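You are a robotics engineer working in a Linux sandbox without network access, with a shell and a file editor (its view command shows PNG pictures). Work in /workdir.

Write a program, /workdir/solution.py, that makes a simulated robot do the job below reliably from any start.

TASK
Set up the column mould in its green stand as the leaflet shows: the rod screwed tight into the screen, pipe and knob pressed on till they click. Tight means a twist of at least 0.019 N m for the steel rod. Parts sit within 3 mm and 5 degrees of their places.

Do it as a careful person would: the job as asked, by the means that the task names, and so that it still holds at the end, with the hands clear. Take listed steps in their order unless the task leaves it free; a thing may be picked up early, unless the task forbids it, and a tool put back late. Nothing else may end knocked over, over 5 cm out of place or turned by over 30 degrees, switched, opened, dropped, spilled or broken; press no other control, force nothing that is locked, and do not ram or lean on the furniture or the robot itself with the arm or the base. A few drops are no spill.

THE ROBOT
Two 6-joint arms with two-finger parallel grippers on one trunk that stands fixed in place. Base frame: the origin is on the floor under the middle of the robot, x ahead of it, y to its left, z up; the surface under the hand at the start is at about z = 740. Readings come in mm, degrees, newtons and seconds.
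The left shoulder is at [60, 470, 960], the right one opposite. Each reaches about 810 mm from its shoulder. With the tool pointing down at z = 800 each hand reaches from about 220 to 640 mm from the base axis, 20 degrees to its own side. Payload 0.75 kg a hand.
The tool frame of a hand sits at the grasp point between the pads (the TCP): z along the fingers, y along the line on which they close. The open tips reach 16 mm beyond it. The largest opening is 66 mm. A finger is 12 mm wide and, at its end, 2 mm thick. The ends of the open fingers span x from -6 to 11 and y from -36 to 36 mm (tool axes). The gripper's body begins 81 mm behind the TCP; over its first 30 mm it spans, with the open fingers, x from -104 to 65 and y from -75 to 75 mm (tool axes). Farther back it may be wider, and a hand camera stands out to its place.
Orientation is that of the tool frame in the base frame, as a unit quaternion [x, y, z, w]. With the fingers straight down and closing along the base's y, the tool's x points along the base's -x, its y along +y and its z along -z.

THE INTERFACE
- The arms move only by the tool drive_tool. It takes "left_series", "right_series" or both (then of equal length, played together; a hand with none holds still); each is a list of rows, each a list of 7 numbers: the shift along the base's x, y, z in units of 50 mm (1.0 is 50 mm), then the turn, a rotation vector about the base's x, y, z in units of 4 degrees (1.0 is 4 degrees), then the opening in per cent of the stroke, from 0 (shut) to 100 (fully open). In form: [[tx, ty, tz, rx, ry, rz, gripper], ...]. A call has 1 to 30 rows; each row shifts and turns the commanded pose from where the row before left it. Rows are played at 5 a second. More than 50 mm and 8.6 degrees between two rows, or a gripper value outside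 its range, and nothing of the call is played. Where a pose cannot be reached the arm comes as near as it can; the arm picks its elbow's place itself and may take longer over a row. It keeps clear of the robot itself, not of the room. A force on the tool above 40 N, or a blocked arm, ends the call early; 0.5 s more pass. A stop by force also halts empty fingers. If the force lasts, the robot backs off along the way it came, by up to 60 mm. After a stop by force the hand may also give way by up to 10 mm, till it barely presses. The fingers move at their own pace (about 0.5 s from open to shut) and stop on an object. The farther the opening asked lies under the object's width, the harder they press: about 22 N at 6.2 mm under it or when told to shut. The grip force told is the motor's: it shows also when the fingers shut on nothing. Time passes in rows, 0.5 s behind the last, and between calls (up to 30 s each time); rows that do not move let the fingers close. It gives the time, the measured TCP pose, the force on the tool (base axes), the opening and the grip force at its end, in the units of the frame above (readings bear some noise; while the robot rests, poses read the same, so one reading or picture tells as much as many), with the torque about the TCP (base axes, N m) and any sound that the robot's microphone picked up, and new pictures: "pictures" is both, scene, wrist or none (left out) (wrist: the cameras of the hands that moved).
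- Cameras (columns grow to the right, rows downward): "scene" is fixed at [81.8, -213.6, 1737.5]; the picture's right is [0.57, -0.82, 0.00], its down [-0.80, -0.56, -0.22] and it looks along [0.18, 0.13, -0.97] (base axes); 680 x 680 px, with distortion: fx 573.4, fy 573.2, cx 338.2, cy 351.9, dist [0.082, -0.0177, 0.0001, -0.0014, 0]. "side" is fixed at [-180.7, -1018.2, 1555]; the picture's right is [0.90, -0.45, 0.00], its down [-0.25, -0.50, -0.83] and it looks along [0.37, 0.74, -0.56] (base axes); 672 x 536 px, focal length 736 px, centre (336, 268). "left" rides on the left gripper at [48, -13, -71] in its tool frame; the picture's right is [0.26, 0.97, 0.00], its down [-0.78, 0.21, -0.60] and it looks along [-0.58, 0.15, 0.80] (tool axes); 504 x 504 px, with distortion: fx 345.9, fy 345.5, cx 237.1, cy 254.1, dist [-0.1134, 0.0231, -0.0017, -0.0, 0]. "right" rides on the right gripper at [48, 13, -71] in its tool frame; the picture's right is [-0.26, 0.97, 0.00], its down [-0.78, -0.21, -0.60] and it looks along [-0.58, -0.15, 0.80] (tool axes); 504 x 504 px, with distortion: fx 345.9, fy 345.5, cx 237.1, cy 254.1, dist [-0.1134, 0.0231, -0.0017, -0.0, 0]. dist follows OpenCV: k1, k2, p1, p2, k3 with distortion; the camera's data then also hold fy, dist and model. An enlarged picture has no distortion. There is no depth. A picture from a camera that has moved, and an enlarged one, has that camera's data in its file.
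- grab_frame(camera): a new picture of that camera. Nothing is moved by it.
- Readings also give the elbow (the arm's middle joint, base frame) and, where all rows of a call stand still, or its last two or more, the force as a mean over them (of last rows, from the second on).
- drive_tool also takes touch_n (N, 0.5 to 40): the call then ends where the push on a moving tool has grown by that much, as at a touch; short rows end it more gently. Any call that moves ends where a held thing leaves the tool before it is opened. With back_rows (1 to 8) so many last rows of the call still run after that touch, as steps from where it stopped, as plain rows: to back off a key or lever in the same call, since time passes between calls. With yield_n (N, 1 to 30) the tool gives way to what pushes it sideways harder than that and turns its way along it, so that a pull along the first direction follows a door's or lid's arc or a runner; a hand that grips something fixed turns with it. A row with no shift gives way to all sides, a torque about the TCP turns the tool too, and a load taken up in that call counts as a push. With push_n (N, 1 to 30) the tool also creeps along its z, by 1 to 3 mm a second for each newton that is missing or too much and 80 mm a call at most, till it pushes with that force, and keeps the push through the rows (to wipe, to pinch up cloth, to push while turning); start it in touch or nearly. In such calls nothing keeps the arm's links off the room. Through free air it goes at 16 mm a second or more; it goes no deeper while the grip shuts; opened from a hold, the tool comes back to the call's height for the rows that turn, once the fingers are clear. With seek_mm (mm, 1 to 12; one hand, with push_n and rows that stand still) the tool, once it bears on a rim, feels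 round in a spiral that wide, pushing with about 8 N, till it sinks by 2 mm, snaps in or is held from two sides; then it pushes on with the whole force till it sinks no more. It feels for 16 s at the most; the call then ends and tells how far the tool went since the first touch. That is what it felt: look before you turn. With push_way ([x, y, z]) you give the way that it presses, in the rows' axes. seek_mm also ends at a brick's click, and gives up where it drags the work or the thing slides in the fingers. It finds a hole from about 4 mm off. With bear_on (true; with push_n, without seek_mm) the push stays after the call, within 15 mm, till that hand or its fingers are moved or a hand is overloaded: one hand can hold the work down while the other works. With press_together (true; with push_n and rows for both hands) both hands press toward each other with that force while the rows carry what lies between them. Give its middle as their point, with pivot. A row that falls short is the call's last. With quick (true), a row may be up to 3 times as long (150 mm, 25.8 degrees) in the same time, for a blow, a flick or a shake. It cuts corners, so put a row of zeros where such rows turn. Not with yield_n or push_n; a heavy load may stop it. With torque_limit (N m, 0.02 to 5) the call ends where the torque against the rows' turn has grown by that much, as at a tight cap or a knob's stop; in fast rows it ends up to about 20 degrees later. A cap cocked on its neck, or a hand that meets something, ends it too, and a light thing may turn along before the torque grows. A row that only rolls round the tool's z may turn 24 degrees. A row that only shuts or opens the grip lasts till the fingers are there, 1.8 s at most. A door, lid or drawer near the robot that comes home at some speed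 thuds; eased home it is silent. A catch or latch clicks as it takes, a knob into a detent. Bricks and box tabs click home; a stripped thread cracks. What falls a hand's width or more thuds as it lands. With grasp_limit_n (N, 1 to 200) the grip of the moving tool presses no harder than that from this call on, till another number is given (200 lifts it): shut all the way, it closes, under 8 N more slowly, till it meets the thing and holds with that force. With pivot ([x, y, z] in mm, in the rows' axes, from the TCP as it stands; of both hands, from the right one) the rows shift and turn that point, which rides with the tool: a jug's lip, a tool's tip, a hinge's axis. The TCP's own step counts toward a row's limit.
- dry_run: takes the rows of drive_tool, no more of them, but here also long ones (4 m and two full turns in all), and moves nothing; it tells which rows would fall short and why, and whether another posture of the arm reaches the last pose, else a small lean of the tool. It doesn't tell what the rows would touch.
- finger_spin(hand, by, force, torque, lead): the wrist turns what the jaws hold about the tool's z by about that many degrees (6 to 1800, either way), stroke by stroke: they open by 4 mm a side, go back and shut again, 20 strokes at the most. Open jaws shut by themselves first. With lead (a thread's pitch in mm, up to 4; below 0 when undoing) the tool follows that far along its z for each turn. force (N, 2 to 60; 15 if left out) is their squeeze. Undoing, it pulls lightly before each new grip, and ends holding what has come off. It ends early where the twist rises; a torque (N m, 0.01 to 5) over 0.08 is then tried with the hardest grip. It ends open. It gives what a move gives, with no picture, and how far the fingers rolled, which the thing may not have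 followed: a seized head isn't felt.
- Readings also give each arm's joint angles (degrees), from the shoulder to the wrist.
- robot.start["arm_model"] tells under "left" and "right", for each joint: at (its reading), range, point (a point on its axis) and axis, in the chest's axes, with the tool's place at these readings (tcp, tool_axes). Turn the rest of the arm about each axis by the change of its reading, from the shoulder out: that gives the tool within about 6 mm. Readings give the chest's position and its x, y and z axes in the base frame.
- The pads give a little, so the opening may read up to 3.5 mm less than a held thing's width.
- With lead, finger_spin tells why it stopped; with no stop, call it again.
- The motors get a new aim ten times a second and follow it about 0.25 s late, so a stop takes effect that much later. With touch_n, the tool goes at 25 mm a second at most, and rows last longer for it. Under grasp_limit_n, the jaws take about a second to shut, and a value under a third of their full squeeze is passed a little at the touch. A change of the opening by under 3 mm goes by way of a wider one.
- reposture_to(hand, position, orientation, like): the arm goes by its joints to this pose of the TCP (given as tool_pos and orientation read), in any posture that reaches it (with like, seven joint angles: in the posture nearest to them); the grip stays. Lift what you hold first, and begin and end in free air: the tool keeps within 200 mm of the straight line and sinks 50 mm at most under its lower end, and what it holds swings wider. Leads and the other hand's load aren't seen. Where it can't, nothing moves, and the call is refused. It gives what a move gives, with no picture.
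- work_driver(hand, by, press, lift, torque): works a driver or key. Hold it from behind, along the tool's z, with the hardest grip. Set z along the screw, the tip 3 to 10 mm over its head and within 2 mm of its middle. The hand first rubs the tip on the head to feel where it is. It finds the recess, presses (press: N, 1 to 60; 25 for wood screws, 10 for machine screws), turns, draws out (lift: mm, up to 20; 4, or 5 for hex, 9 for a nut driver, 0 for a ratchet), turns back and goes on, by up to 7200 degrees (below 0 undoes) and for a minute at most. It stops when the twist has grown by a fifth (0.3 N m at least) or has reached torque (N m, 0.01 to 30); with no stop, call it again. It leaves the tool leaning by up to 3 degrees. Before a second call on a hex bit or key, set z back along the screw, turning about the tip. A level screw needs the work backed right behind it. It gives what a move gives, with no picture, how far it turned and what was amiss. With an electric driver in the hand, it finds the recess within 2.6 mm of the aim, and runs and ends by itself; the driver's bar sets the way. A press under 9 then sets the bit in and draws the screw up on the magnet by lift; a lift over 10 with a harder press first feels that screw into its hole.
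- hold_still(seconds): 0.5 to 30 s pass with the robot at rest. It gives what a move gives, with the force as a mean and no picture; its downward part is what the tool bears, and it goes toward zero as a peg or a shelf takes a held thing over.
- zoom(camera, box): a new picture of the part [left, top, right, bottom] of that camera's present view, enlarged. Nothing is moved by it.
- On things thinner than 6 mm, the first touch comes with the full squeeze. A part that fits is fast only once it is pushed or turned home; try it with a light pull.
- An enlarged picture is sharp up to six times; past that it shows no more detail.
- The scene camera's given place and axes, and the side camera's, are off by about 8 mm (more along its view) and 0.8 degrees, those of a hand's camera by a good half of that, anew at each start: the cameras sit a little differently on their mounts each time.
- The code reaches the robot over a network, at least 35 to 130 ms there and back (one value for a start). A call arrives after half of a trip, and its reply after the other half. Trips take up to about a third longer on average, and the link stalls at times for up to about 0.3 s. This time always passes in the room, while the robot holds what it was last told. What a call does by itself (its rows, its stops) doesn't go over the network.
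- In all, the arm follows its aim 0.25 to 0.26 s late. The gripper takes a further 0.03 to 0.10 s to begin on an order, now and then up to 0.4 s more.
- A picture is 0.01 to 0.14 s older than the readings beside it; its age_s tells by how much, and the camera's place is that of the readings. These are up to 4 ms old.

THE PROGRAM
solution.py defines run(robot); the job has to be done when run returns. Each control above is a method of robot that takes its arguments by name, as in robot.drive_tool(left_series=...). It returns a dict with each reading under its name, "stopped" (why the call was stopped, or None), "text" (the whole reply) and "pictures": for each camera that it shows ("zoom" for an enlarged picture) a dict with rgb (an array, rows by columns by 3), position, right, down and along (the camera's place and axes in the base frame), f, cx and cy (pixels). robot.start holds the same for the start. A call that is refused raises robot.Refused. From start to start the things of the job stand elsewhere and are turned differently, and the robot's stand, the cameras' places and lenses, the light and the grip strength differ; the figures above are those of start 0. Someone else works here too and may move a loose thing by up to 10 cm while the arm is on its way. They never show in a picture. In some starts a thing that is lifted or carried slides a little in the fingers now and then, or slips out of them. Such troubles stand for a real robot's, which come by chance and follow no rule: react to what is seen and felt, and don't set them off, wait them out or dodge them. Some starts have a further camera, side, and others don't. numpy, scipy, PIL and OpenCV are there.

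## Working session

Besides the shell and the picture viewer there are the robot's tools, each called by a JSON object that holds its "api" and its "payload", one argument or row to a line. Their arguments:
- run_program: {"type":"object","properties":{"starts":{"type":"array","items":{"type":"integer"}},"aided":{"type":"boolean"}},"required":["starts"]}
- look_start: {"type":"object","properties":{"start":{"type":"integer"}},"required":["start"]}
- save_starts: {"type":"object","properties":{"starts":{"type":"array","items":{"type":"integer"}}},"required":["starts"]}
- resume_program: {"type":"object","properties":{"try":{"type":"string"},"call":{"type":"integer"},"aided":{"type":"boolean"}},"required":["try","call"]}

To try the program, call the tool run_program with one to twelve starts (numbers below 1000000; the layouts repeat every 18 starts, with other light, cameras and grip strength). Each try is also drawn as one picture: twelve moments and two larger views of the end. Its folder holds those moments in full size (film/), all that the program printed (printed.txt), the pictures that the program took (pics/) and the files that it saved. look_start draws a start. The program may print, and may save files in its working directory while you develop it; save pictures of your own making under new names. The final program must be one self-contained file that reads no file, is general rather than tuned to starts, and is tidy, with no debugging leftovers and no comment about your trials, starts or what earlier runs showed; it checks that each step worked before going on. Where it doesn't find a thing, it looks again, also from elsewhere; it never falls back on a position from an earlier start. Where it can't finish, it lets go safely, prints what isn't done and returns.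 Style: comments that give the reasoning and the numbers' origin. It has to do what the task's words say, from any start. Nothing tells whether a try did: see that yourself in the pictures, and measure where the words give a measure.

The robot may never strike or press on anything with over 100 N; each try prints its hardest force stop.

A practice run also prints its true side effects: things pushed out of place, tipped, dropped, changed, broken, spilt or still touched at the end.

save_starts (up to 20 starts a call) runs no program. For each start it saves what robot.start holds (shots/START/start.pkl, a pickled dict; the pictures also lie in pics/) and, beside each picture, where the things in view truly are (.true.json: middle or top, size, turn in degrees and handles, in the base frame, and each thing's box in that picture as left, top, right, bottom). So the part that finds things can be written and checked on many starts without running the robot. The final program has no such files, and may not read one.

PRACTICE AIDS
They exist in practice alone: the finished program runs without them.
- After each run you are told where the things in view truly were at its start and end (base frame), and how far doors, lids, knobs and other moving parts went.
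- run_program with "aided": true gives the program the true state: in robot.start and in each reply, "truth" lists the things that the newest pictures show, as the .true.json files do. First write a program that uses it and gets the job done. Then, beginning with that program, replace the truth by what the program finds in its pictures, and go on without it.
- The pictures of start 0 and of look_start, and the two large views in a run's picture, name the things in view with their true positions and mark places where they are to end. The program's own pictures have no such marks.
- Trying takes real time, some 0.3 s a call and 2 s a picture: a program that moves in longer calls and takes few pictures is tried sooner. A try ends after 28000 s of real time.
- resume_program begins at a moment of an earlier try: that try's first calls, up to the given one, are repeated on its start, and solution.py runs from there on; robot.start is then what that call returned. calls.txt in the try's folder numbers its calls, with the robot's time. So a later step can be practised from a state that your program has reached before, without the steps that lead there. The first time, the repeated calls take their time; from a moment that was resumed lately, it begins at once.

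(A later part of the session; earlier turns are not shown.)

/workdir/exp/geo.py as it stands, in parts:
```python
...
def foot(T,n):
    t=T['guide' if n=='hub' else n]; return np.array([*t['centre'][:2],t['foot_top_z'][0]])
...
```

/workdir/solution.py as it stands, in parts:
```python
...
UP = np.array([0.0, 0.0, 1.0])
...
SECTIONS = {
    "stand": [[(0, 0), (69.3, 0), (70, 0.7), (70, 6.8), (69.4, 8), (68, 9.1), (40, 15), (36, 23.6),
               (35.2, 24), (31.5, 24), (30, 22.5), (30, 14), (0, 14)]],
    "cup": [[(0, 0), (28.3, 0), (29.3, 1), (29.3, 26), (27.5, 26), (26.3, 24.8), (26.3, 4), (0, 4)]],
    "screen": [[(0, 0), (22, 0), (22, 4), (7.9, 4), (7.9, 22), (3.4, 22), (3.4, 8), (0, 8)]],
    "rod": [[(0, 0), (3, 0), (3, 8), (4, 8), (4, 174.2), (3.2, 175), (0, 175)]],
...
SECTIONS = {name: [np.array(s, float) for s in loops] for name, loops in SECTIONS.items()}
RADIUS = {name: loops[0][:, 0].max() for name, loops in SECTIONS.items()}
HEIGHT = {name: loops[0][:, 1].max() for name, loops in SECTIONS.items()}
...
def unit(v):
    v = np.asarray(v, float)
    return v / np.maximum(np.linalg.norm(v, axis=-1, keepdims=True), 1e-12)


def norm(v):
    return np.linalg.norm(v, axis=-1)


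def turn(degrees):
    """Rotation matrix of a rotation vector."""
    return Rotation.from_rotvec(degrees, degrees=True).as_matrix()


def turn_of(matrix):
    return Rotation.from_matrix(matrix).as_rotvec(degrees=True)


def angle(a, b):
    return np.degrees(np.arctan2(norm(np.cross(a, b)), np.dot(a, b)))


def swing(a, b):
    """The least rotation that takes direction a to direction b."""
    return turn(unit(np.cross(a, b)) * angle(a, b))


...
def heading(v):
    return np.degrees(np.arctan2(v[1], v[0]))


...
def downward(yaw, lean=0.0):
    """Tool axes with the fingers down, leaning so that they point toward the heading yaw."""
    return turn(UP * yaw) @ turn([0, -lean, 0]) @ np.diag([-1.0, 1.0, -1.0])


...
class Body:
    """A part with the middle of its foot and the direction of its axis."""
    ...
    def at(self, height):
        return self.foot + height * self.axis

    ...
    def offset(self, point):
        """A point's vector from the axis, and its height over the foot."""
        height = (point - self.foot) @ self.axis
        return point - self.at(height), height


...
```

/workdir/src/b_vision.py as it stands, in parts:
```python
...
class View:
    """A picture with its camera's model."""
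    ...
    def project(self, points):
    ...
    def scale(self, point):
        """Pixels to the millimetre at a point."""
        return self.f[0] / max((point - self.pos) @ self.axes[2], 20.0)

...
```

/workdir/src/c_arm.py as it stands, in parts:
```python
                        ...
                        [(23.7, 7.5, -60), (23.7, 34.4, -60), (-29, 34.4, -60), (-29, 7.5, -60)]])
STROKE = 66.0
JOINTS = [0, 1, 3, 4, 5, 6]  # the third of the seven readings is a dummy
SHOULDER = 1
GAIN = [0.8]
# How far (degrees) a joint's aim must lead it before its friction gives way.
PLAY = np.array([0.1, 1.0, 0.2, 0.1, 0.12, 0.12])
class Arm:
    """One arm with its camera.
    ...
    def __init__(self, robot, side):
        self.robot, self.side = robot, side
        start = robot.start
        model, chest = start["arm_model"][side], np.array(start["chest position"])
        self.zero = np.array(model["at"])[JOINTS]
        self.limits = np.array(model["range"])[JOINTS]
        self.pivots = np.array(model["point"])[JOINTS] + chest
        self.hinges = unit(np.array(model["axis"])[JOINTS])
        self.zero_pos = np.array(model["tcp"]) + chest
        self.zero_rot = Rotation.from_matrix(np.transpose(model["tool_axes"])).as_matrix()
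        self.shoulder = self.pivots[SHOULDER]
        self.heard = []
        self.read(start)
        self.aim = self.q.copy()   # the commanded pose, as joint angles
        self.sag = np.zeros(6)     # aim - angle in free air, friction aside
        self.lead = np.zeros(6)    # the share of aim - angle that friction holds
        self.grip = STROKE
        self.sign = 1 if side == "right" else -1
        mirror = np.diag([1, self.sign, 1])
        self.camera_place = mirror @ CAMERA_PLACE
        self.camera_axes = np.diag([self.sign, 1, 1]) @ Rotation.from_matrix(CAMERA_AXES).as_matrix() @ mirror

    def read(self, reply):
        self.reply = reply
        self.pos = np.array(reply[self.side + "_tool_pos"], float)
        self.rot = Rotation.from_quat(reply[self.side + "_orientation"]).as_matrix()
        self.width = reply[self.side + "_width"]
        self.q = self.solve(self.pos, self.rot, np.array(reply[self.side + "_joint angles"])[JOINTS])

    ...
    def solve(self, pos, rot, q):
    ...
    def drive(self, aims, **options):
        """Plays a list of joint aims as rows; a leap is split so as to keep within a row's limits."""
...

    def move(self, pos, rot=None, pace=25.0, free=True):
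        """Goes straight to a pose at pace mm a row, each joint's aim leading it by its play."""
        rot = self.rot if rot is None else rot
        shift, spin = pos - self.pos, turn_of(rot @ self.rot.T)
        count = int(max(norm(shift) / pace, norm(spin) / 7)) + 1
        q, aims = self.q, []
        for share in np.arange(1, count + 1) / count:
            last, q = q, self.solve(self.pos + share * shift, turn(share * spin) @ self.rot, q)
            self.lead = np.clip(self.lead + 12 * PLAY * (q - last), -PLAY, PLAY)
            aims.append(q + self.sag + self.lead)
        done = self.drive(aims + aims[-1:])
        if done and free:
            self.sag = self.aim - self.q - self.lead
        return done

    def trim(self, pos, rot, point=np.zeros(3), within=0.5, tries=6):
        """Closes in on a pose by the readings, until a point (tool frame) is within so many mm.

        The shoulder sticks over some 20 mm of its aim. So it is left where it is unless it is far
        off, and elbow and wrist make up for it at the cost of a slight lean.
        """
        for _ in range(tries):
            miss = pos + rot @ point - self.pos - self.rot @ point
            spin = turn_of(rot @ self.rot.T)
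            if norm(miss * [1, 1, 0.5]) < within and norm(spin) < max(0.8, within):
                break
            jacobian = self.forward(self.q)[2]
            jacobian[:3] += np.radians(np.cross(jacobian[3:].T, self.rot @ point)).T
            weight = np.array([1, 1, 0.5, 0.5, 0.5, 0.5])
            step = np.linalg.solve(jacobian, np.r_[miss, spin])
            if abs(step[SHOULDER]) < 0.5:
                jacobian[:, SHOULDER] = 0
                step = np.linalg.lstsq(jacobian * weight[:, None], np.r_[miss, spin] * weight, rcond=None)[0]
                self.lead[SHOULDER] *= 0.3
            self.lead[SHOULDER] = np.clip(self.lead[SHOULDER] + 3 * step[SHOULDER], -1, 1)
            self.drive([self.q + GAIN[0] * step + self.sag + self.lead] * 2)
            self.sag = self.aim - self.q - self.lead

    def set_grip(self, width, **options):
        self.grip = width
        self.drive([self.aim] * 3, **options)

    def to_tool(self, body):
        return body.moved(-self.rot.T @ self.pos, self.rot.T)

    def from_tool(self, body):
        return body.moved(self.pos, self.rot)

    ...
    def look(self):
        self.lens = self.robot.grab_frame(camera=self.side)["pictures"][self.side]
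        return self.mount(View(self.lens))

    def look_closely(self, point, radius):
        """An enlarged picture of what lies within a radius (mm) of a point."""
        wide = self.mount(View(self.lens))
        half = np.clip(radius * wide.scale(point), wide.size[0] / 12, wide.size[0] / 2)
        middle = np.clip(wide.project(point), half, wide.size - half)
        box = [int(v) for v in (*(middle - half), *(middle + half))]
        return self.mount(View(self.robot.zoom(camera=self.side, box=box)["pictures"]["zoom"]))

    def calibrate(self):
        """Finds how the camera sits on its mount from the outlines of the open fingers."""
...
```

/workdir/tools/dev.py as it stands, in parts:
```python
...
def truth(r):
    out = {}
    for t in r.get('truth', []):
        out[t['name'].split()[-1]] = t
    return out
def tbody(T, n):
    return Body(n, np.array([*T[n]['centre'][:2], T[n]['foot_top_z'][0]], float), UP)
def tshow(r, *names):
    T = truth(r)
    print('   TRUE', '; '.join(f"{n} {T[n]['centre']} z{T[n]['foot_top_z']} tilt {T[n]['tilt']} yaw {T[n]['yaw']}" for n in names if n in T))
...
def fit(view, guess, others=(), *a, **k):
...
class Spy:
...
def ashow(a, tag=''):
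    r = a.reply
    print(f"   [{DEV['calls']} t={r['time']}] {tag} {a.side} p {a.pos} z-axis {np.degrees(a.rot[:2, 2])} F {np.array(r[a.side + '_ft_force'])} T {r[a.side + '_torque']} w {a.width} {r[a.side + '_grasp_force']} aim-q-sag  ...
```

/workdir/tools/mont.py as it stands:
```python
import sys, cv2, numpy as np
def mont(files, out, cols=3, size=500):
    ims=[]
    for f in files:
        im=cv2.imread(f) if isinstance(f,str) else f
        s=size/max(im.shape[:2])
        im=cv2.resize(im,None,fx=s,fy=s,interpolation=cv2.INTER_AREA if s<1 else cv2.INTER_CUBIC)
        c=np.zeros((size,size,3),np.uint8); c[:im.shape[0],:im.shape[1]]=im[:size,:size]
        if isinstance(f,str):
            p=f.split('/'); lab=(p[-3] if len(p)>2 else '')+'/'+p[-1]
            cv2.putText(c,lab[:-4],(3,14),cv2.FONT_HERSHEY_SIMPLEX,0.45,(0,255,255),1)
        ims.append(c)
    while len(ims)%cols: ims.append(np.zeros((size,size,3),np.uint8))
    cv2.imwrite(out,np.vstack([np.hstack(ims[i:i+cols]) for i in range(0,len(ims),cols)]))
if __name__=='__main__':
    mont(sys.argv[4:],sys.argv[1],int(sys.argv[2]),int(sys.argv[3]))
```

View /workdir/tmp/a.png

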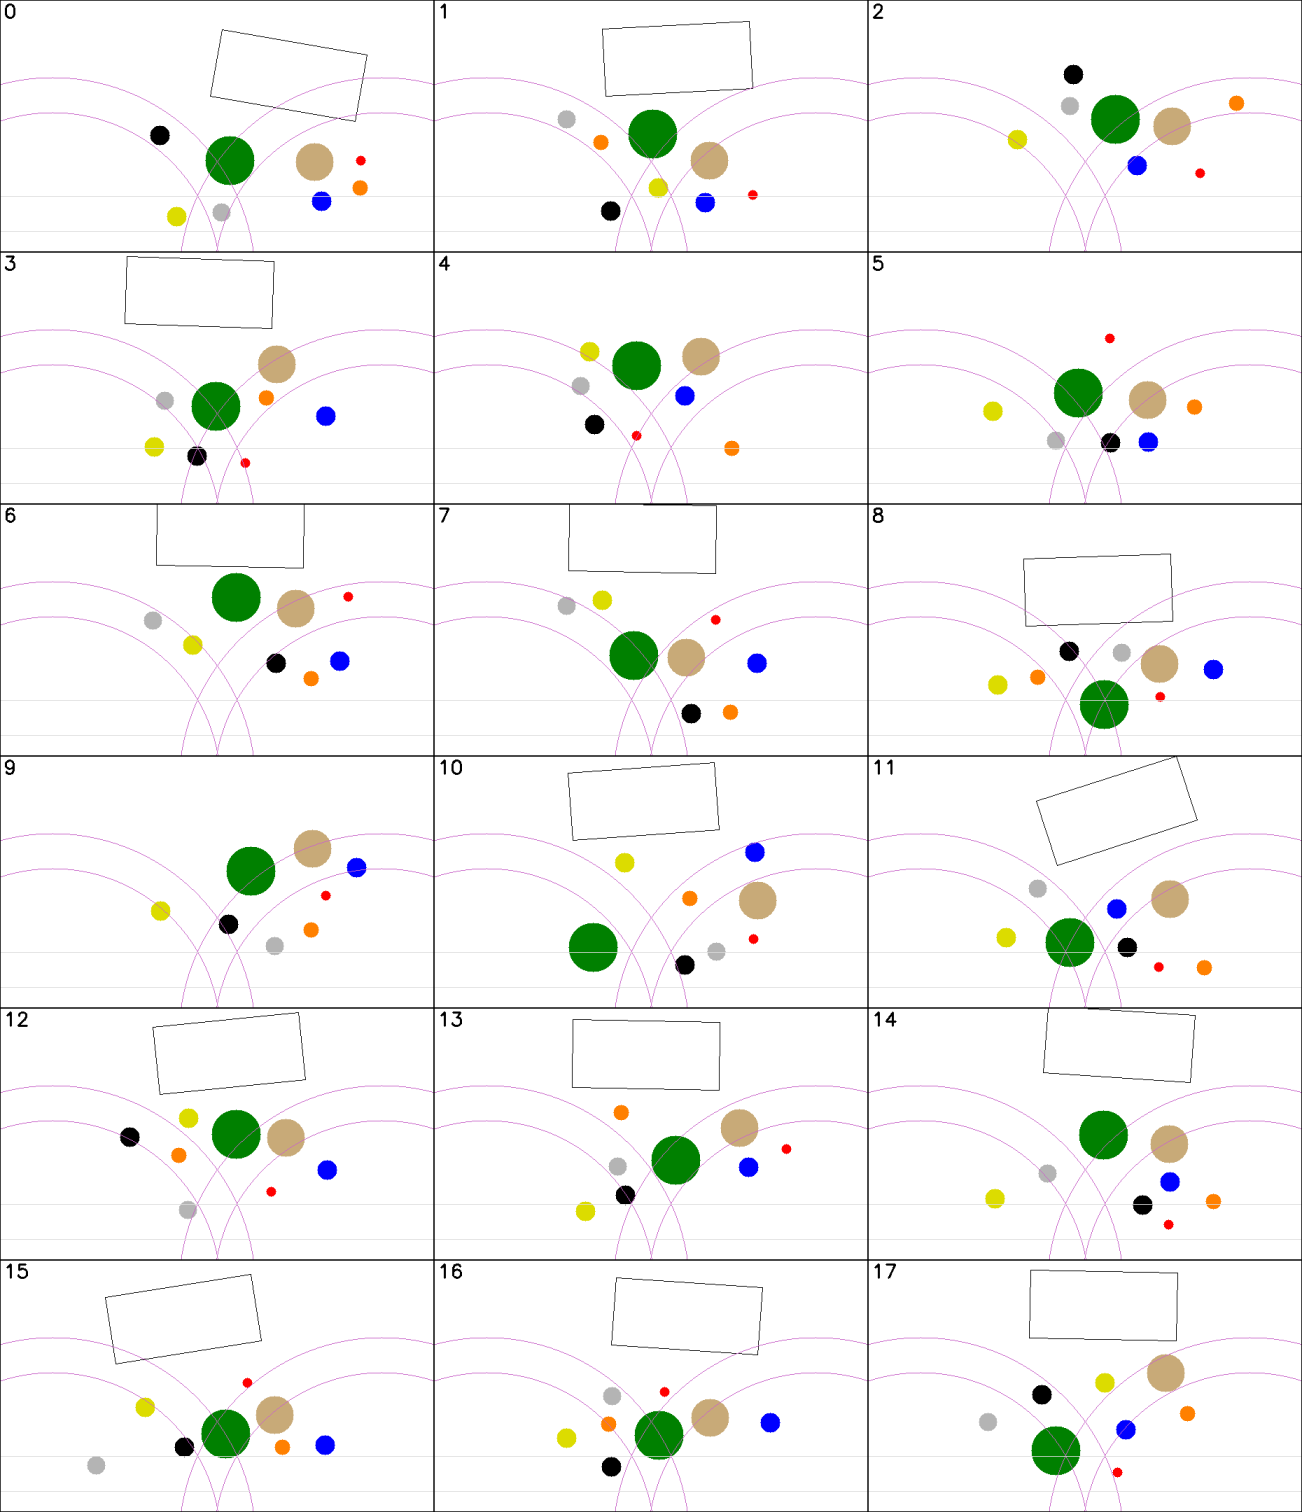

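```bash
cd /workdir && python3 - <<'EOF'
s=open('src/c_arm.py').read()
old=s[s.index('    def move(self'):s.index('    def trim(self')]
new='''    def follow(self, poses, pace=25.0, free=True, **options):
        """Goes straight from pose to pose at pace mm a row, each joint's aim leading it by its play."""
        q, aims = self.q, []
        for (start, start_rot), (pos, rot) in zip([(self.pos, self.rot)] + poses, poses):
            shift, spin = pos - start, turn_of(rot @ start_rot.T)
            count = int(max(norm(shift) / pace, norm(spin) / 7)) + 1
            for share in np.arange(1, count + 1) / count:
                last, q = q, self.solve(start + share * shift, turn(share * spin) @ start_rot, q)
                self.lead = np.clip(self.lead + 12 * PLAY * (q - last), -PLAY, PLAY)
                aims.append(q + self.sag + self.lead)
        done = self.drive(aims + aims[-1:], **options)
        if done and free:
            self.sag = self.aim - self.q - self.lead
        return done

    def move(self, pos, rot=None, pace=25.0, free=True, **options):
        return self.follow([(pos, self.rot if rot is None else rot)], pace, free, **options)

    def links(self, pos, rot):
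        """Where elbow and wrist are at a tool pose."""
        wrist = pos - HAND * rot[:, 2]
        way, span = unit(wrist - self.shoulder), norm(wrist - self.shoulder)
        rise = np.sqrt(max(LINK ** 2 - span ** 2 / 4, 0))
        return (self.shoulder + wrist) / 2 + rise * unit(UP - way * way[2]), wrist

    def strain(self, pos, rot):
        """0 for an easy pose, 1 for an awkward one; it soars toward a straight elbow or wrist."""
        elbow, wrist = self.links(pos, rot)
        span, forearm = norm(wrist - self.shoulder), unit(wrist - elbow)
        bend = np.degrees(np.arcsin(-rot[:, 2] @ unit(UP - forearm * forearm[2])))
        return max(span - 470, 0) ** 2 / 80 ** 2 + max(span - 580, 0) + max(25 - bend, 0) ** 3 / 10 ** 3

    def balls(self, pos, rot, width):
        """Balls (x, y, z, radius) that cover hand, forearm and load at a tool pose."""
        fingers = FINGER_BALLS + [0, width / 2, 0, 0]
        balls = [HAND_BALLS * [1, self.sign, 1, 1], fingers, fingers * [1, -1, 1, 1]]
        if self.load:
            radius, height = RADIUS[self.load.name], HEIGHT[self.load.name]
            balls += [[*self.load.at(h), radius] for h in np.arange(min(radius, height) * 0.7, height, 20)]
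        balls = np.vstack(balls)
        balls[:, :3] = balls[:, :3] @ rot.T + pos
        return np.vstack([balls, np.c_[np.linspace(*self.links(pos, rot), 7), np.full(7, 45)]])

'''
s=s.replace(old,new)
s=s.replace('GAIN = [0.8]\n','').replace('GAIN[0]','0.8')
s=s.replace('STROKE = 66.0\n','''# Balls (x, y, z, radius) round a finger, and round the rail, camera, camera housing and motor.
FINGER_BALLS = np.array([(3, 3, 8, 8), (2, 10, -20, 17), (0, 17, -55, 26.0)])
HAND_BALLS = np.array([(0, 50, -108, 30), (0, -50, -108, 30), (48, 13, -76, 20), (-76, 0, -108, 32),
                       (-35, 0, -112, 30), (0, 0, -112, 34), (0, 0, -150, 42.0)])
STROKE = 66.0
LINK, HAND = 303.0, 200.0  # upper arm or forearm, and wrist to TCP, from the arm model
''')
s=s.replace("        self.heard = []\n","        self.load = None           # the held part, in the tool frame\n")
open('src/c_arm.py','w').write(s)
EOF
cat > src/e_work.py <<'EOF'

# ---------------------------------------------------------------- handling

PINCH = np.array([3.0, 0.0, 11.0])  # where the pads bear, in the tool frame
# For each part: the height over its foot at which it is pinched, and its width there.
GRIPS = {"stand": (21, 6.5), "cup": (18, 58.6), "screen": (14, 14), "rod": (155, 8), "pipe": (101, 52),
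         "guide": (11, 58.6), "collar": (32, 58.6), "knob": (14, 28)}
# The height of each part's foot over the stand's foot in the finished mould.
SEATS = {"cup": 14, "screen": 18, "rod": 28, "pipe": 18, "guide": 119, "collar": 130, "knob": 193}


def opening(name):
    return min(STROKE, GRIPS[name][1] + 26)


class Bench:
    """Both arms, and a map of what stands on the table."""

    def __init__(self, robot):
        self.robot = robot
        self.left, self.right = Arm(robot, "left"), Arm(robot, "right")
        self.things = {}

    def obstacles(self, but=()):
        """Upright cylinders (x, y, radius, top)."""
        rows = []
        for name, body in self.things.items():
            if name not in but:
                steps = {"stand": [(70, 12), (40, 24)], "holder": [(64, 12), (18, 48)]}
                for radius, height in steps.get(name, [(RADIUS[name], HEIGHT[name])]):
                    rows.append([*body.foot[:2], radius, body.foot[2] + height])
        return np.array(rows)

    def crowding(self, arm, pos, rot, width, obstacles):
        """0 where a pose leaves 35 mm of room, 1 at about 20 mm (the map's error), then soaring."""
        balls = arm.balls(pos, rot, width)[:, None]
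        aside = norm(balls[..., :2] - obstacles[:, :2]) - obstacles[:, 2]
        gap = np.hypot(np.maximum(aside, 0), np.maximum(balls[..., 2] - obstacles[:, 3], 0)) - balls[..., 3]
        return (max(35 - gap.min(), 0) / 15) ** 4

    def stance(self, arm, name, point, lean, rise, but):
        """The cost and tool axes of the best yaw for pinching at a point and rising from there."""
        radial, obstacles, options = heading(point - arm.shoulder), self.obstacles(but), []
        for yaw in range(-105, 106, 15):
            rot = downward(radial + yaw, lean)
            poses = [(point + UP * up - rot @ PINCH, rot) for up in (0, rise)]
            cost = arm.strain(*poses[0]) + 0.5 * arm.strain(*poses[1]) + (yaw / 120) ** 2 + (lean / 40) ** 2
            options.append((cost + self.crowding(arm, *poses[0], opening(name), obstacles), rot))
        return min(options, key=lambda option: option[0])

    def travel(self, arm, pos, rot):
        """Goes to a pose in free air by the lowest and shortest way that is clear."""
        def yaw(p, r):
            radial = heading(p - arm.shoulder)
            return radial + (heading(r[:, 1]) - 90 - radial + 180) % 360 - 180

        spin = UP * (yaw(pos, rot) - yaw(arm.pos, arm.rot))
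        rest = turn_of(turn(-spin) @ rot @ arm.rot.T)
        shares = np.linspace(0, 1, 3 + int(max(norm(pos - arm.pos) / 30, norm(spin) / 20)))
        rots = [turn(s * spin) @ turn(s * rest) @ arm.rot for s in shares]
        side, obstacles, options = unit(np.cross(UP, pos - arm.pos)), self.obstacles(), []
        for top in min(pos[2], arm.pos[2]) + np.arange(0, 330, 40):
            for bulge in (0, 70, -70, 140, -140):
                path = []
                for s, r in zip(shares, rots):
                    p = arm.pos + s * (pos - arm.pos) + side * bulge * np.sin(np.pi * s)
                    p[2] = max(p[2], top)
                    wrist = p - HAND * r[:, 2] - arm.shoulder
                    p[:2] -= unit(wrist[:2]) * max(norm(wrist[:2]) - np.sqrt(max(590 ** 2 - wrist[2] ** 2, 0)), 0)
                    path.append((p, r))
                points = np.array([arm.pos, *(p for p, _ in path), pos])
                cost = norm(np.diff(points, axis=0)).sum() / 300 + np.maximum(200 - points[:, 0], 0).max() / 10
                cost += sum(self.crowding(arm, p, r, arm.width, obstacles) + 0.1 * arm.strain(p, r) for p, r in path)
                options.append((cost, path))
        return arm.follow(min(options, key=lambda option: option[0])[1] + [(pos, rot)], pace=32)

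    def sight(self, arm, guess, slack, others=()):
        view = arm.look()
        body, share = fit(view, guess, others, slack=slack, height=min(slack, 12))
        return body

    def pick(self, arm, name, rot):
        body = self.things[name]
        height, width = GRIPS[name]
        top = HEIGHT[name]
        off = (lambda r: 33 * r[:, 1]) if name == "stand" else (lambda r: 0)
        arm.grip = opening(name)
        self.travel(arm, body.at(top + 55) - rot @ PINCH + off(rot), rot)
        body = self.sight(arm, self.refind(name), 25)
        arm.move(body.at(top + 18) - rot @ PINCH + off(rot), rot, 15)
        body = self.sight(arm, body, 6)
        rot = swing(UP, body.axis) @ rot
        arm.trim(body.at(top + 14) - rot @ PINCH + off(rot), rot, within=1.5)
        arm.move(body.at(height) - rot @ PINCH + off(rot), rot, 6)
        arm.trim(body.at(height) - rot @ PINCH + off(rot), rot, within=0.8)
        ashow(arm, 'at grasp')
        arm.set_grip(0)
        ashow(arm, 'gripped')
        arm.load = arm.to_tool(body)
        del self.things[name]
        return body

    def park(self, arm):
        self.travel(arm, arm.shoulder + [260, 0, 80], downward(0))
EOF
cat > exp/t1.py <<'EOF'
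def refind(self, name):
    r = self.robot.hold_still(seconds=0.5) if False else self.robot.last
    T = truth(r)
    return tbody(T, name) if name in T else self.things[name]
Bench.refind = refind
def plan(B, name, rise=50):
    st = B.things['stand']; b = B.things[name]; h = GRIPS[name][0]
    opts = []
    for arm in (B.left, B.right):
        for lean in range(0, 56, 5):
            c1, r1 = B.stance(arm, name, b.at(h), lean, 60, [name])
            c2, r2 = B.stance(arm, name, st.at(h + SEATS[name]), lean, rise, [name, 'stand'] + B.built)
            opts.append((c1 + c2, arm, lean, r1, r2))
    c, arm, lean, r1, r2 = min(opts, key=lambda o: o[0]); print('PLAN', name, arm.side, lean, c)
    return arm, r1, r2
def inhand(arm):
    v = arm.look(); b, q = fit(v, arm.from_tool(arm.load), slack=5, tilt=4); arm.load = arm.to_tool(b); print('   load', arm.load.foot, arm.load.axis); return v
def over(arm, st, h):
    rot = swing(arm.rot @ arm.load.axis, st.axis) @ arm.rot
    return st.at(h) - rot @ arm.load.foot, rot
def run(robot):
    robot = Spy(robot); B = Bench(robot); R, L = B.right, B.left; B.built = []
    R.calibrate(), L.calibrate()
    T = truth(robot.start); B.things = {n: tbody(T, n) for n in SECTIONS}
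    t0 = time.process_time(); B.park(L); B.park(R); print('cpu', time.process_time() - t0)
    for name in ('cup', 'screen'):
        t0 = time.process_time(); arm, r1, r2 = plan(B, name); print('cpu', time.process_time() - t0)
        B.pick(arm, name, r1)
        arm.move(arm.pos + UP * 45, pace=12); inhand(arm)
        st = B.refind('stand')
        B.travel(arm, st.at(85) - r2 @ arm.load.foot, r2)
        oth = lambda: [arm.from_tool(arm.load)] + [Body(n, st.at(SEATS[n]), st.axis) for n in B.built]
        v = inhand(arm); st, q = fit(v, st, oth(), slack=20, height=12)
        rim = 24 if name == 'cup' else 40
        arm.move(*over(arm, st, rim + 12), 10)
        v = inhand(arm); st, q = fit(v, st, oth())
        arm.move(*over(arm, st, rim + 4), 5); arm.trim(*over(arm, st, rim + 3), arm.load.foot)
        for h in np.arange(rim - 2, SEATS[name] - 9, -5):
            arm.move(*over(arm, st, h), 3, free=False); ashow(arm); print('   off', h, st.offset(arm.from_tool(arm.load).foot))
        v = inhand(arm); st, q = fit(v, st, oth()); print('   off', h, st.offset(arm.from_tool(arm.load).foot))
        arm.move(arm.pos, free=False); arm.set_grip(min(66, GRIPS[name][1] + 12)); ashow(arm); arm.load = None
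        arm.move(arm.pos + st.axis * 35, pace=8)
        v = arm.look(); B.built.append(name); bs = [Body(n, st.at(SEATS[n]), st.axis) for n in B.built]
        st, q = fit(v, st, bs); b, q = fit(v, bs[-1], [st] + bs[:-1]); print('   END', st.offset(b.foot), angle(st.axis, b.axis))
        B.things[name] = b
        tshow(robot.last, 'stand', *B.built)
        B.park(arm)
    print('.' * 3000)
EOF
cat > build.sh <<'EOF'
#!/bin/bash
cat src/[a-z]_*.py tools/dev.py "$@" > solution.py && python3 -m py_compile solution.py
EOF
chmod +x build.sh; ./build.sh exp/t1.py
```

```text
(no output)
```

{"api": "run_program", "payload": {
  "starts": [15],
  "aided": true
}}

```text
start 15: the program ran to its end; ended at 89 s after 62 calls; force stops 0; side effects: none; picture: runs/012_start15/film.png
truly, at the start (base frame, mm): iron stand middle [364.0, -25.0, 752.0], turned -90.0 degrees; end cup middle [326.0, 93.0, 753.0], turned 173.0 degrees; flower screen middle [326.0, -186.0, 751.0], turned 174.0 degrees; rod guide middle [331.0, -308.0, 750.0], turned 101.0 degrees; pouring collar middle [440.0, 206.0, 760.0], turned 81.0 degrees; steel rod middle [418.0, -165.0, 843.0], turned -90.0 degrees; mould pipe middle [273.0, 345.0, 795.0], turned -169.0 degrees; pull knob middle [509.0, -87.0, 751.0], turned -145.0 degrees; rod holder middle [418.0, -165.0, 764.0], turned -90.0 degrees; column mould leaflet middle [691.0, 96.0, 873.0], turned -81.0 degrees
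truly, at the end (base frame, mm): iron stand middle [364.0, -25.0, 752.0], turned -90.0 degrees; end cup middle [363.0, -26.0, 767.0], turned -160.0 degrees; flower screen middle [361.0, -23.0, 769.0], turned -134.0 degrees; rod guide middle [331.0, -308.0, 750.0], turned 101.0 degrees; pouring collar middle [440.0, 206.0, 760.0], turned 81.0 degrees; steel rod middle [418.0, -165.0, 843.0], turned -90.0 degrees; mould pipe middle [273.0, 345.0, 795.0], turned -169.0 degrees; pull knob middle [509.0, -87.0, 751.0], turned -145.0 degrees; rod holder middle [418.0, -165.0, 764.0], turned -90.0 degrees
...............................................................................................................................................................................................................................................................................................................................................................................................................................................................................................................................................................................................................................................................................................................................................................................................................................................................................................................................................................................................................................................................................................................................................................................................................................................................................................................................................................................................................................................................................................................................................................................................................................................................................................................................................................................................................................................................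....................................................................................................................................................................................................................................................................................................................................................................................................................................................................................................................................................................................................................................................................................................................................
```

```bash
cd /workdir && d=$(ls -d runs/* | tail -1) && cut -c1-260 $d/printed.txt | grep -v '^\.\.\.' && python3 tools/mont.py tmp/a.png 4 400 $d/v*.jpg
```

```text
cpu 0.16298662099999994
PLAN cup left 20 0.9967852933146123
cpu 0.12060150100000011
   v0006 fit cup [326.09  88.61 736.9 ] tilt [-1.02  0.83] q 0.65 moved [ 0.09 -4.39 -3.1 ]
   v0008 fit cup [326.03  89.27 740.83] tilt [-0.36  0.63] q 0.87 moved [-0.06  0.66  3.93]
   [12 t=19.3] at grasp left p [325.9  90.5 770.5] z-axis [  2.52 -20.46] F [ 4.8 -4.5  0. ] T [0.11, 0.27, -0.04] w 66.0 0.0 aim-q-sag [ 0.01  0.03  0.2   0.1  -0.12 -0.12]
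   [13 t=20.7] gripped left p [325.9  91.5 770. ] z-axis [  2.56 -20.24] F [ 3.6 -3.7  0.3] T [-0.12, 0.19, 0.02] w 57.0 32.6 aim-q-sag [ 0.02  0.03  0.13  0.58 -0.14 -0.36]
   v0015 fit cup [325.36  93.75 781.24] tilt [-0.3  -0.32] q 0.99 moved [ 0.33  0.86 -0.35]
   load [ 9.19 -0.07 28.11] [-0.35  0.01 -0.94]
   v0017 fit cup [364.19 -25.5  823.92] tilt [-0.08  0.75] q 0.99 moved [-0.07  0.12 -0.04]
   load [ 9.34 -0.06 28.1 ] [-0.35  0.01 -0.94]
   v0017 fit stand [362.51 -28.58 741.28] tilt [-0.63  1.13] q 0.81 moved [-1.49 -3.58  1.28]
   v0019 fit cup [363.17 -30.53 779.18] tilt [-0.33  0.94] q 0.93 moved [-0.06  0.09  0.05]
   load [ 9.42 -0.07 28.01] [-0.35  0.01 -0.94]
   v0019 fit stand [362.15 -28.75 741.07] tilt [-0.74  0.25] q 0.81 moved [-0.36 -0.16 -0.21]
   [22 t=31.2]  left p [359.9 -27.  792.6] z-axis [ 11.59 -17.32] F [-8.5 14.9  5. ] T [-0.13, -0.06, -0.02] w 57.0 33.3 aim-q-sag [ 0.05  1.33 -0.93 -0.04  0.8   0.2 ]
   off 22 (array([-0.92,  0.64, -0.01]), np.float64(22.029720297168947))
   [23 t=32.4]  left p [360.8 -27.5 789.2] z-axis [ 11.65 -17.24] F [-6.  11.5  4.9] T [0.21, 0.13, 0.0] w 57.0 33.0 aim-q-sag [-0.01  1.34 -0.58  0.2   0.4  -0.18]
   off 17 (array([-0.03,  0.2 , -0.  ]), np.float64(18.615751708159014))
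   [24 t=33.7]  left p [360.8 -27.5 784.5] z-axis [ 11.65 -17.22] F [-10.1  16.1   8.5] T [0.03, 0.09, -0.1] w 57.0 32.8 aim-q-sag [-0.06  1.37 -0.57  0.26  0.1  -0.31]
   off 12 (array([-0.1 ,  0.23, -0.  ]), np.float64(13.915817917238003))
   [25 t=35.1]  left p [361.6 -28.3 784.5] z-axis [ 11.63 -17.48] F [-3.6  7.3 12.8] T [0.53, 0.46, -0.09] w 57.0 32.9 aim-q-sag [-0.01  1.84 -0.45 -0.09 -0.25  0.14]
   off 7 (array([ 0.7 , -0.71,  0.01]), np.float64(13.90619650989286))
   v0026 fit cup [360.66 -28.24 755.11] tilt [-0.31  0.57] q 0.59 moved [-2.01  1.15  0.12]
   load [11.27 -1.17 27.14] [-0.36  0.01 -0.93]
   v0026 fit stand [362.67 -28.65 740.81] tilt [-0.44  0.92] q 0.89 moved [ 0.52  0.1  -0.26]
   off 7 (array([-1.9 ,  0.18, -0.02]), np.float64(14.319099069941457))
   [28 t=38.3]  left p [361.4 -28.4 784.6] z-axis [ 11.52 -17.51] F [ 1.1 -3.4  1. ] T [0.38, 0.15, 0.0] w 65.9 0.0 aim-q-sag [-0.05  1.   -0.16 -0.09 -0.2  -0.23]
   v0030 fit stand [362.25 -28.7  741.02] tilt [-0.75  0.69] q 0.82 moved [-0.42 -0.05  0.21]
   v0030 fit cup [362.43 -29.13 755.25] tilt [-0.19  0.36] q 0.82 moved [-0.13 -0.7   0.45]
   END (array([ 0.36, -0.6 ,  0.01]), np.float64(14.222453733276122)) 0.6471708228554202
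   TRUE stand [364.0, -25.0, 752.0] z[740.0, 764.0] tilt 0 yaw -90.0; cup [363.0, -26.0, 767.0] z[754.0, 780.0] tilt 0 yaw -160.0
PLAN screen right 20 1.2812862211631346
cpu 0.11663204600000032
   v0033 fit screen [ 330.01 -193.68  739.67] tilt [4.41 1.11] q 0.90 moved [ 4.01 -7.68 -0.33]
   v0035 fit screen [ 330.21 -192.91  739.56] tilt [0.11 1.47] q 0.91 moved [ 0.19  0.77 -0.11]
   [41 t=58.5] at grasp right p [ 329.3 -192.1  765.1] z-axis [19.42 -0.15] F [ 3.7  7.4 -0.5] T [-0.32, 0.07, -0.17] w 40.0 0.0 aim-q-sag [ 0.1   0.03  0.2  -0.1  -0.12  0.12]
   [42 t=59.9] gripped right p [ 329.6 -192.2  765. ] z-axis [19.63  0.12] F [3.5 5.9 0.6] T [-0.32, 0.03, -0.18] w 15.7 32.5 aim-q-sag [ 0.15  0.08 -0.05  0.64  0.32 -0.37]
   v0044 fit screen [ 328.61 -194.2   783.02] tilt [1.38 1.14] q 0.86 moved [0.4  0.3  0.26]
   load [ 7.69 -0.1  24.  ] [-0.36  0.   -0.93]
   v0046 fit screen [363.47 -25.93 818.73] tilt [1.05 0.5 ] q 1.00 moved [ 0.02 -0.06 -0.29]
   load [ 7.83 -0.16 24.25] [-0.35  0.01 -0.94]
   v0046 fit stand [364.75 -31.49 737.52] tilt [0.53 1.14] q 0.88 moved [ 0.75 -6.49 -2.48]
   v0048 fit screen [366.16 -29.84 791.98] tilt [1.67 1.82] q 0.88 moved [-0.33 -0.29  0.36]
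   load [ 8.11 -0.04 23.78] [-0.37  0.   -0.93]
   v0048 fit stand [364.2  -31.64 737.49] tilt [-0.31  1.04] q 0.83 moved [-0.56 -0.15 -0.03]
   [51 t=71.7]  right p [362.5 -31.8 800.2] z-axis [12.1  16.63] F [1.4 2.9 5. ] T [-0.36, 0.15, 0.03] w 15.7 33.5 aim-q-sag [-0.02  1.04  0.02  0.2   0.01 -0.33]
   off 38 (array([-0.67, -0.26,  0.  ]), np.float64(37.61732453314781))
   [52 t=72.8]  right p [361.7 -32.6 794.2] z-axis [11.84 16.4 ] F [-2.2 -2.6  4.7] T [-0.37, 0.19, 0.0] w 15.7 33.3 aim-q-sag [-0.09  0.96 -0.14 -0.   -0.3   0.01]
   off 33 (array([-1.6 , -1.07,  0.01]), np.float64(31.600776600293056))
   [53 t=74.0]  right p [362.5 -31.7 790.3] z-axis [11.98 16.59] F [-3.4 -2.4  4. ] T [-0.34, 0.2, -0.04] w 15.7 33.1 aim-q-sag [-0.16  0.99 -0.15  0.07 -0.21 -0.19]
   off 28 (array([-0.76, -0.  , -0.  ]), np.float64(27.71861446342001))
   [54 t=75.2]  right p [362.3 -30.7 786.5] z-axis [11.91 16.95] F [1.1 1.8 4.8] T [-0.25, 0.09, 0.01] w 15.7 33.2 aim-q-sag [-0.15  1.11 -0.05 -0.48 -0.03  0.29]
   off 23 (array([-1.  ,  1.22, -0.03]), np.float64(23.945120804097016))
   [55 t=76.5]  right p [362.3 -30.9 781.8] z-axis [11.91 16.95] F [1.3 3.3 5.4] T [-0.41, 0.25, 0.03] w 15.7 33.2 aim-q-sag [-0.16  1.16 -0.06 -0.56 -0.05  0.36]
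   off 18 (array([-1.02,  1.11, -0.03]), np.float64(19.242326448194177))
   [56 t=77.9]  right p [363.5 -30.3 780.8] z-axis [12.07 17.31] F [-2.9 -2.8  9.8] T [-0.42, 0.22, 0.01] w 15.7 32.6 aim-q-sag [-0.06  1.6  -0.17 -0.8  -0.05  0.82]
   off 13 (array([ 0.26,  1.88, -0.03]), np.float64(18.257246183180932))
   v0057 fit screen [360.95 -33.28 756.75] tilt [-1.52 -2.24] q 0.37 moved [-3.41 -3.86  1.04]
   load [12.47  0.64 20.92] [-0.32 -0.01 -0.95]
   v0057 fit stand [365.73 -30.49 737.39] tilt [0.48 1.07] q 0.88 moved [ 1.54  1.15 -0.1 ]
   off 13 (array([-4.94, -3.15,  0.1 ]), np.float64(19.268543413926835))
   [59 t=81.7]  right p [364.1 -29.2 780.7] z-axis [12.04 17.78] F [ 0.  -0.4  1.3] T [-0.16, 0.07, 0.0] w 26.1 0.1 aim-q-sag [ 0.01  0.93 -0.1  -0.83  0.37  0.81]
   v0061 fit stand [365.36 -29.93 737.03] tilt [0.66 1.74] q 0.77 moved [-0.38  0.56 -0.36]
   v0061 fit screen [362.68 -28.69 756.12] tilt [0.55 1.1 ] q 0.98 moved [-3.2   1.46  0.73]
   END (array([-2.9 ,  0.66,  0.01]), np.float64(19.08332811660873)) 0.6561832325216623
   TRUE stand [364.0, -25.0, 752.0] z[740.0, 764.0] tilt 0 yaw -90.0; cup [363.0, -26.0, 767.0] z[754.0, 780.0] tilt 0 yaw -160.0; screen [361.0, -23.0, 769.0] z[758.0, 780.0] tilt 0 yaw -134.0
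```

View /workdir/tmp/a.png

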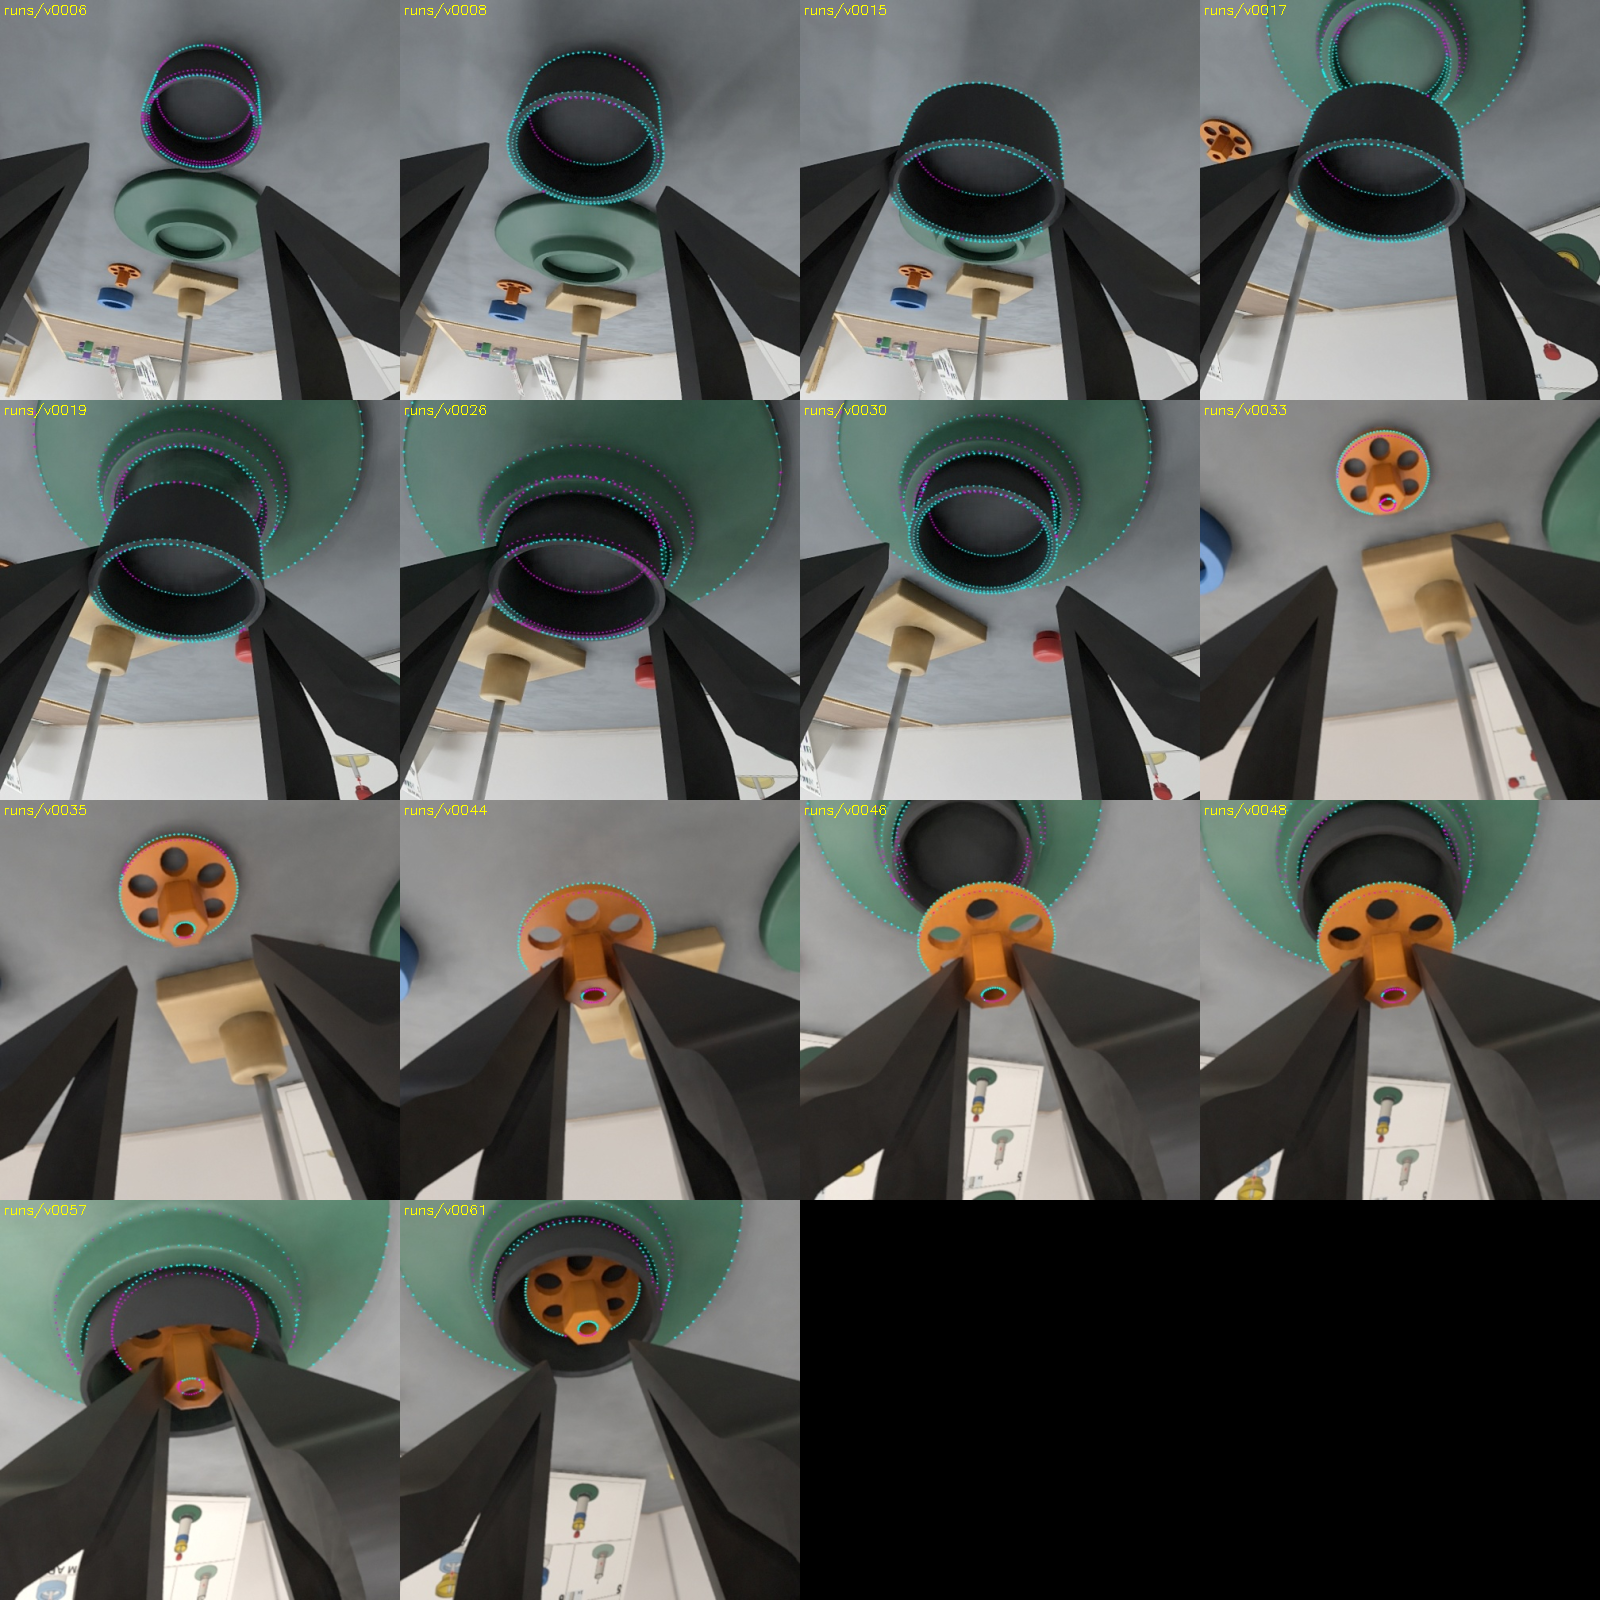

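```bash
cd /workdir && sed -n '1,/^def run/p' exp/t1.py | head -n -1 > exp/common.py && cat >> exp/common.py <<'EOF'
def setup(robot, cal=None, grips=(66, 66)):
    robot = Spy(robot); B = Bench(robot); R, L = B.right, B.left; B.built = []
    L.grip, R.grip = grips
    for a in (L, R):
        if cal:
            a.camera_place, a.camera_axes = np.array(cal[a.side][0]), turn(cal[a.side][1])
        else:
            if a.width < 60: a.set_grip(66)
            a.calibrate()
    if not cal: print('CAL =', {a.side: (a.camera_place.round(3).tolist(), turn_of(a.camera_axes).round(3).tolist()) for a in (L, R)})
    T = truth(robot.grab_frame(camera='scene')); T.update(truth(robot.start)); B.things = {n: tbody(T, n) for n in SECTIONS if n in T}; print(list(B.things))
    return robot, B, L, R
def fixed_zoom(robot, cam, point, radius, tag):
    v = View(robot.grab_frame(camera=cam)['pictures'][cam]); m = v.project(point); h = radius * v.scale(point)
    z = robot.zoom(camera=cam, box=[int(x) for x in (*(m - h), *(m + h))])['pictures']['zoom']; cv2.imwrite(tag + '.png', z['rgb'][..., ::-1])
def save(v, tag):
    cv2.imwrite(tag + '.png', v.rgb[..., ::-1])
    pickle.dump(dict(png=cv2.imencode('.png', v.rgb)[1], blind=cv2.imencode('.png', v.blind)[1], fits=[], **{n: getattr(v, n) for n in ('pos', 'axes', 'f', 'centre', 'dist')}), open(tag + '.pkl', 'wb'))
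def peek(B, arm, point, dist=130, lean=50, side=0):
    rot = downward(heading(point - arm.shoulder) + side, lean)
    d = unit(arm.camera_axes[2] - 0.45 * arm.camera_axes[1])
    B.travel(arm, point - rot @ (arm.camera_place + dist * d), rot)
EOF
cat > exp/t2.py <<'EOF'
def run(robot):
    robot, B, L, R = setup(robot)
    c, rot = B.stance(R, 'rod', B.things['rod'].at(155), 0, 50, ['rod'])
    PINCH[0] = 0.5
    b = B.pick(R, 'rod', rot)
    R.move(R.pos + b.axis * 50, pace=6); ashow(R); tshow(robot.last, 'rod', 'holder'); inhand(R)
    h = R.from_tool(R.load); v = R.look_closely(h.foot, 20); fit(v, h, slack=2)
    B.travel(R, np.array([300, -130, 1030.]), downward(55)); inhand(R)
    h = R.from_tool(R.load); peek(B, L, h.at(10), 150, 55)
    v = L.look(); b, q = fit(v, h, slack=25); v = L.look_closely(b.at(8), 25); save(v, 'tip'); fit(v, b)
    B.park(L)
    print('.' * 3000)
EOF
./build.sh exp/common.py exp/t2.py; tail -3 runs/012_start15/calls.txt | cut -c1-150
```

```text
60 83.5 s drive_tool
61 83.5 s grab_frame
62 88.8 s drive_tool
```

{"api": "resume_program", "payload": {
  "try": "012_start15",
  "call": 62,
  "aided": true
}}

```text
start 15: the program ran to its end; ended at 124 s after 24 calls; force stops 0; side effects: col rod is still touched; picture: runs/013_start15/film.png
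truly, at the start (base frame, mm): iron stand middle [364.0, -25.0, 752.0], turned -90.0 degrees; end cup middle [326.0, 93.0, 753.0], turned 173.0 degrees; flower screen middle [326.0, -186.0, 751.0], turned 174.0 degrees; rod guide middle [331.0, -308.0, 750.0], turned 101.0 degrees; pouring collar middle [440.0, 206.0, 760.0], turned 81.0 degrees; steel rod middle [418.0, -165.0, 843.0], turned -90.0 degrees; mould pipe middle [273.0, 345.0, 795.0], turned -169.0 degrees; pull knob middle [509.0, -87.0, 751.0], turned -145.0 degrees; rod holder middle [418.0, -165.0, 764.0], turned -90.0 degrees; column mould leaflet middle [691.0, 96.0, 873.0], turned -81.0 degrees
truly, at the end (base frame, mm): iron stand middle [364.0, -25.0, 752.0], turned -90.0 degrees; end cup middle [363.0, -26.0, 767.0], turned -160.0 degrees; flower screen middle [361.0, -23.0, 769.0], turned -134.0 degrees; rod guide middle [331.0, -308.0, 750.0], turned 101.0 degrees; pouring collar middle [440.0, 206.0, 760.0], turned 81.0 degrees; steel rod middle [297.0, -125.0, 961.0], turned -76.0 degrees; mould pipe middle [273.0, 345.0, 795.0], turned -169.0 degrees; pull knob middle [509.0, -87.0, 751.0], turned -145.0 degrees; rod holder middle [418.0, -165.0, 764.0], turned -90.0 degrees
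................................................................................................................................................................................................................................................................................................................................................................................................................................................................................................................................................................................................................................................................................................................................................................................................................................................................................................................................................................................................................................................................................................................................................................................................................................................................................................................................................................................................................................................................................................................................................................................................................................................................................................................................................................................................................................................................................................................................................................................................................................................................................................................................................................................................................................................................................................................................................................................................................................................................................................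...................................................................................................
```

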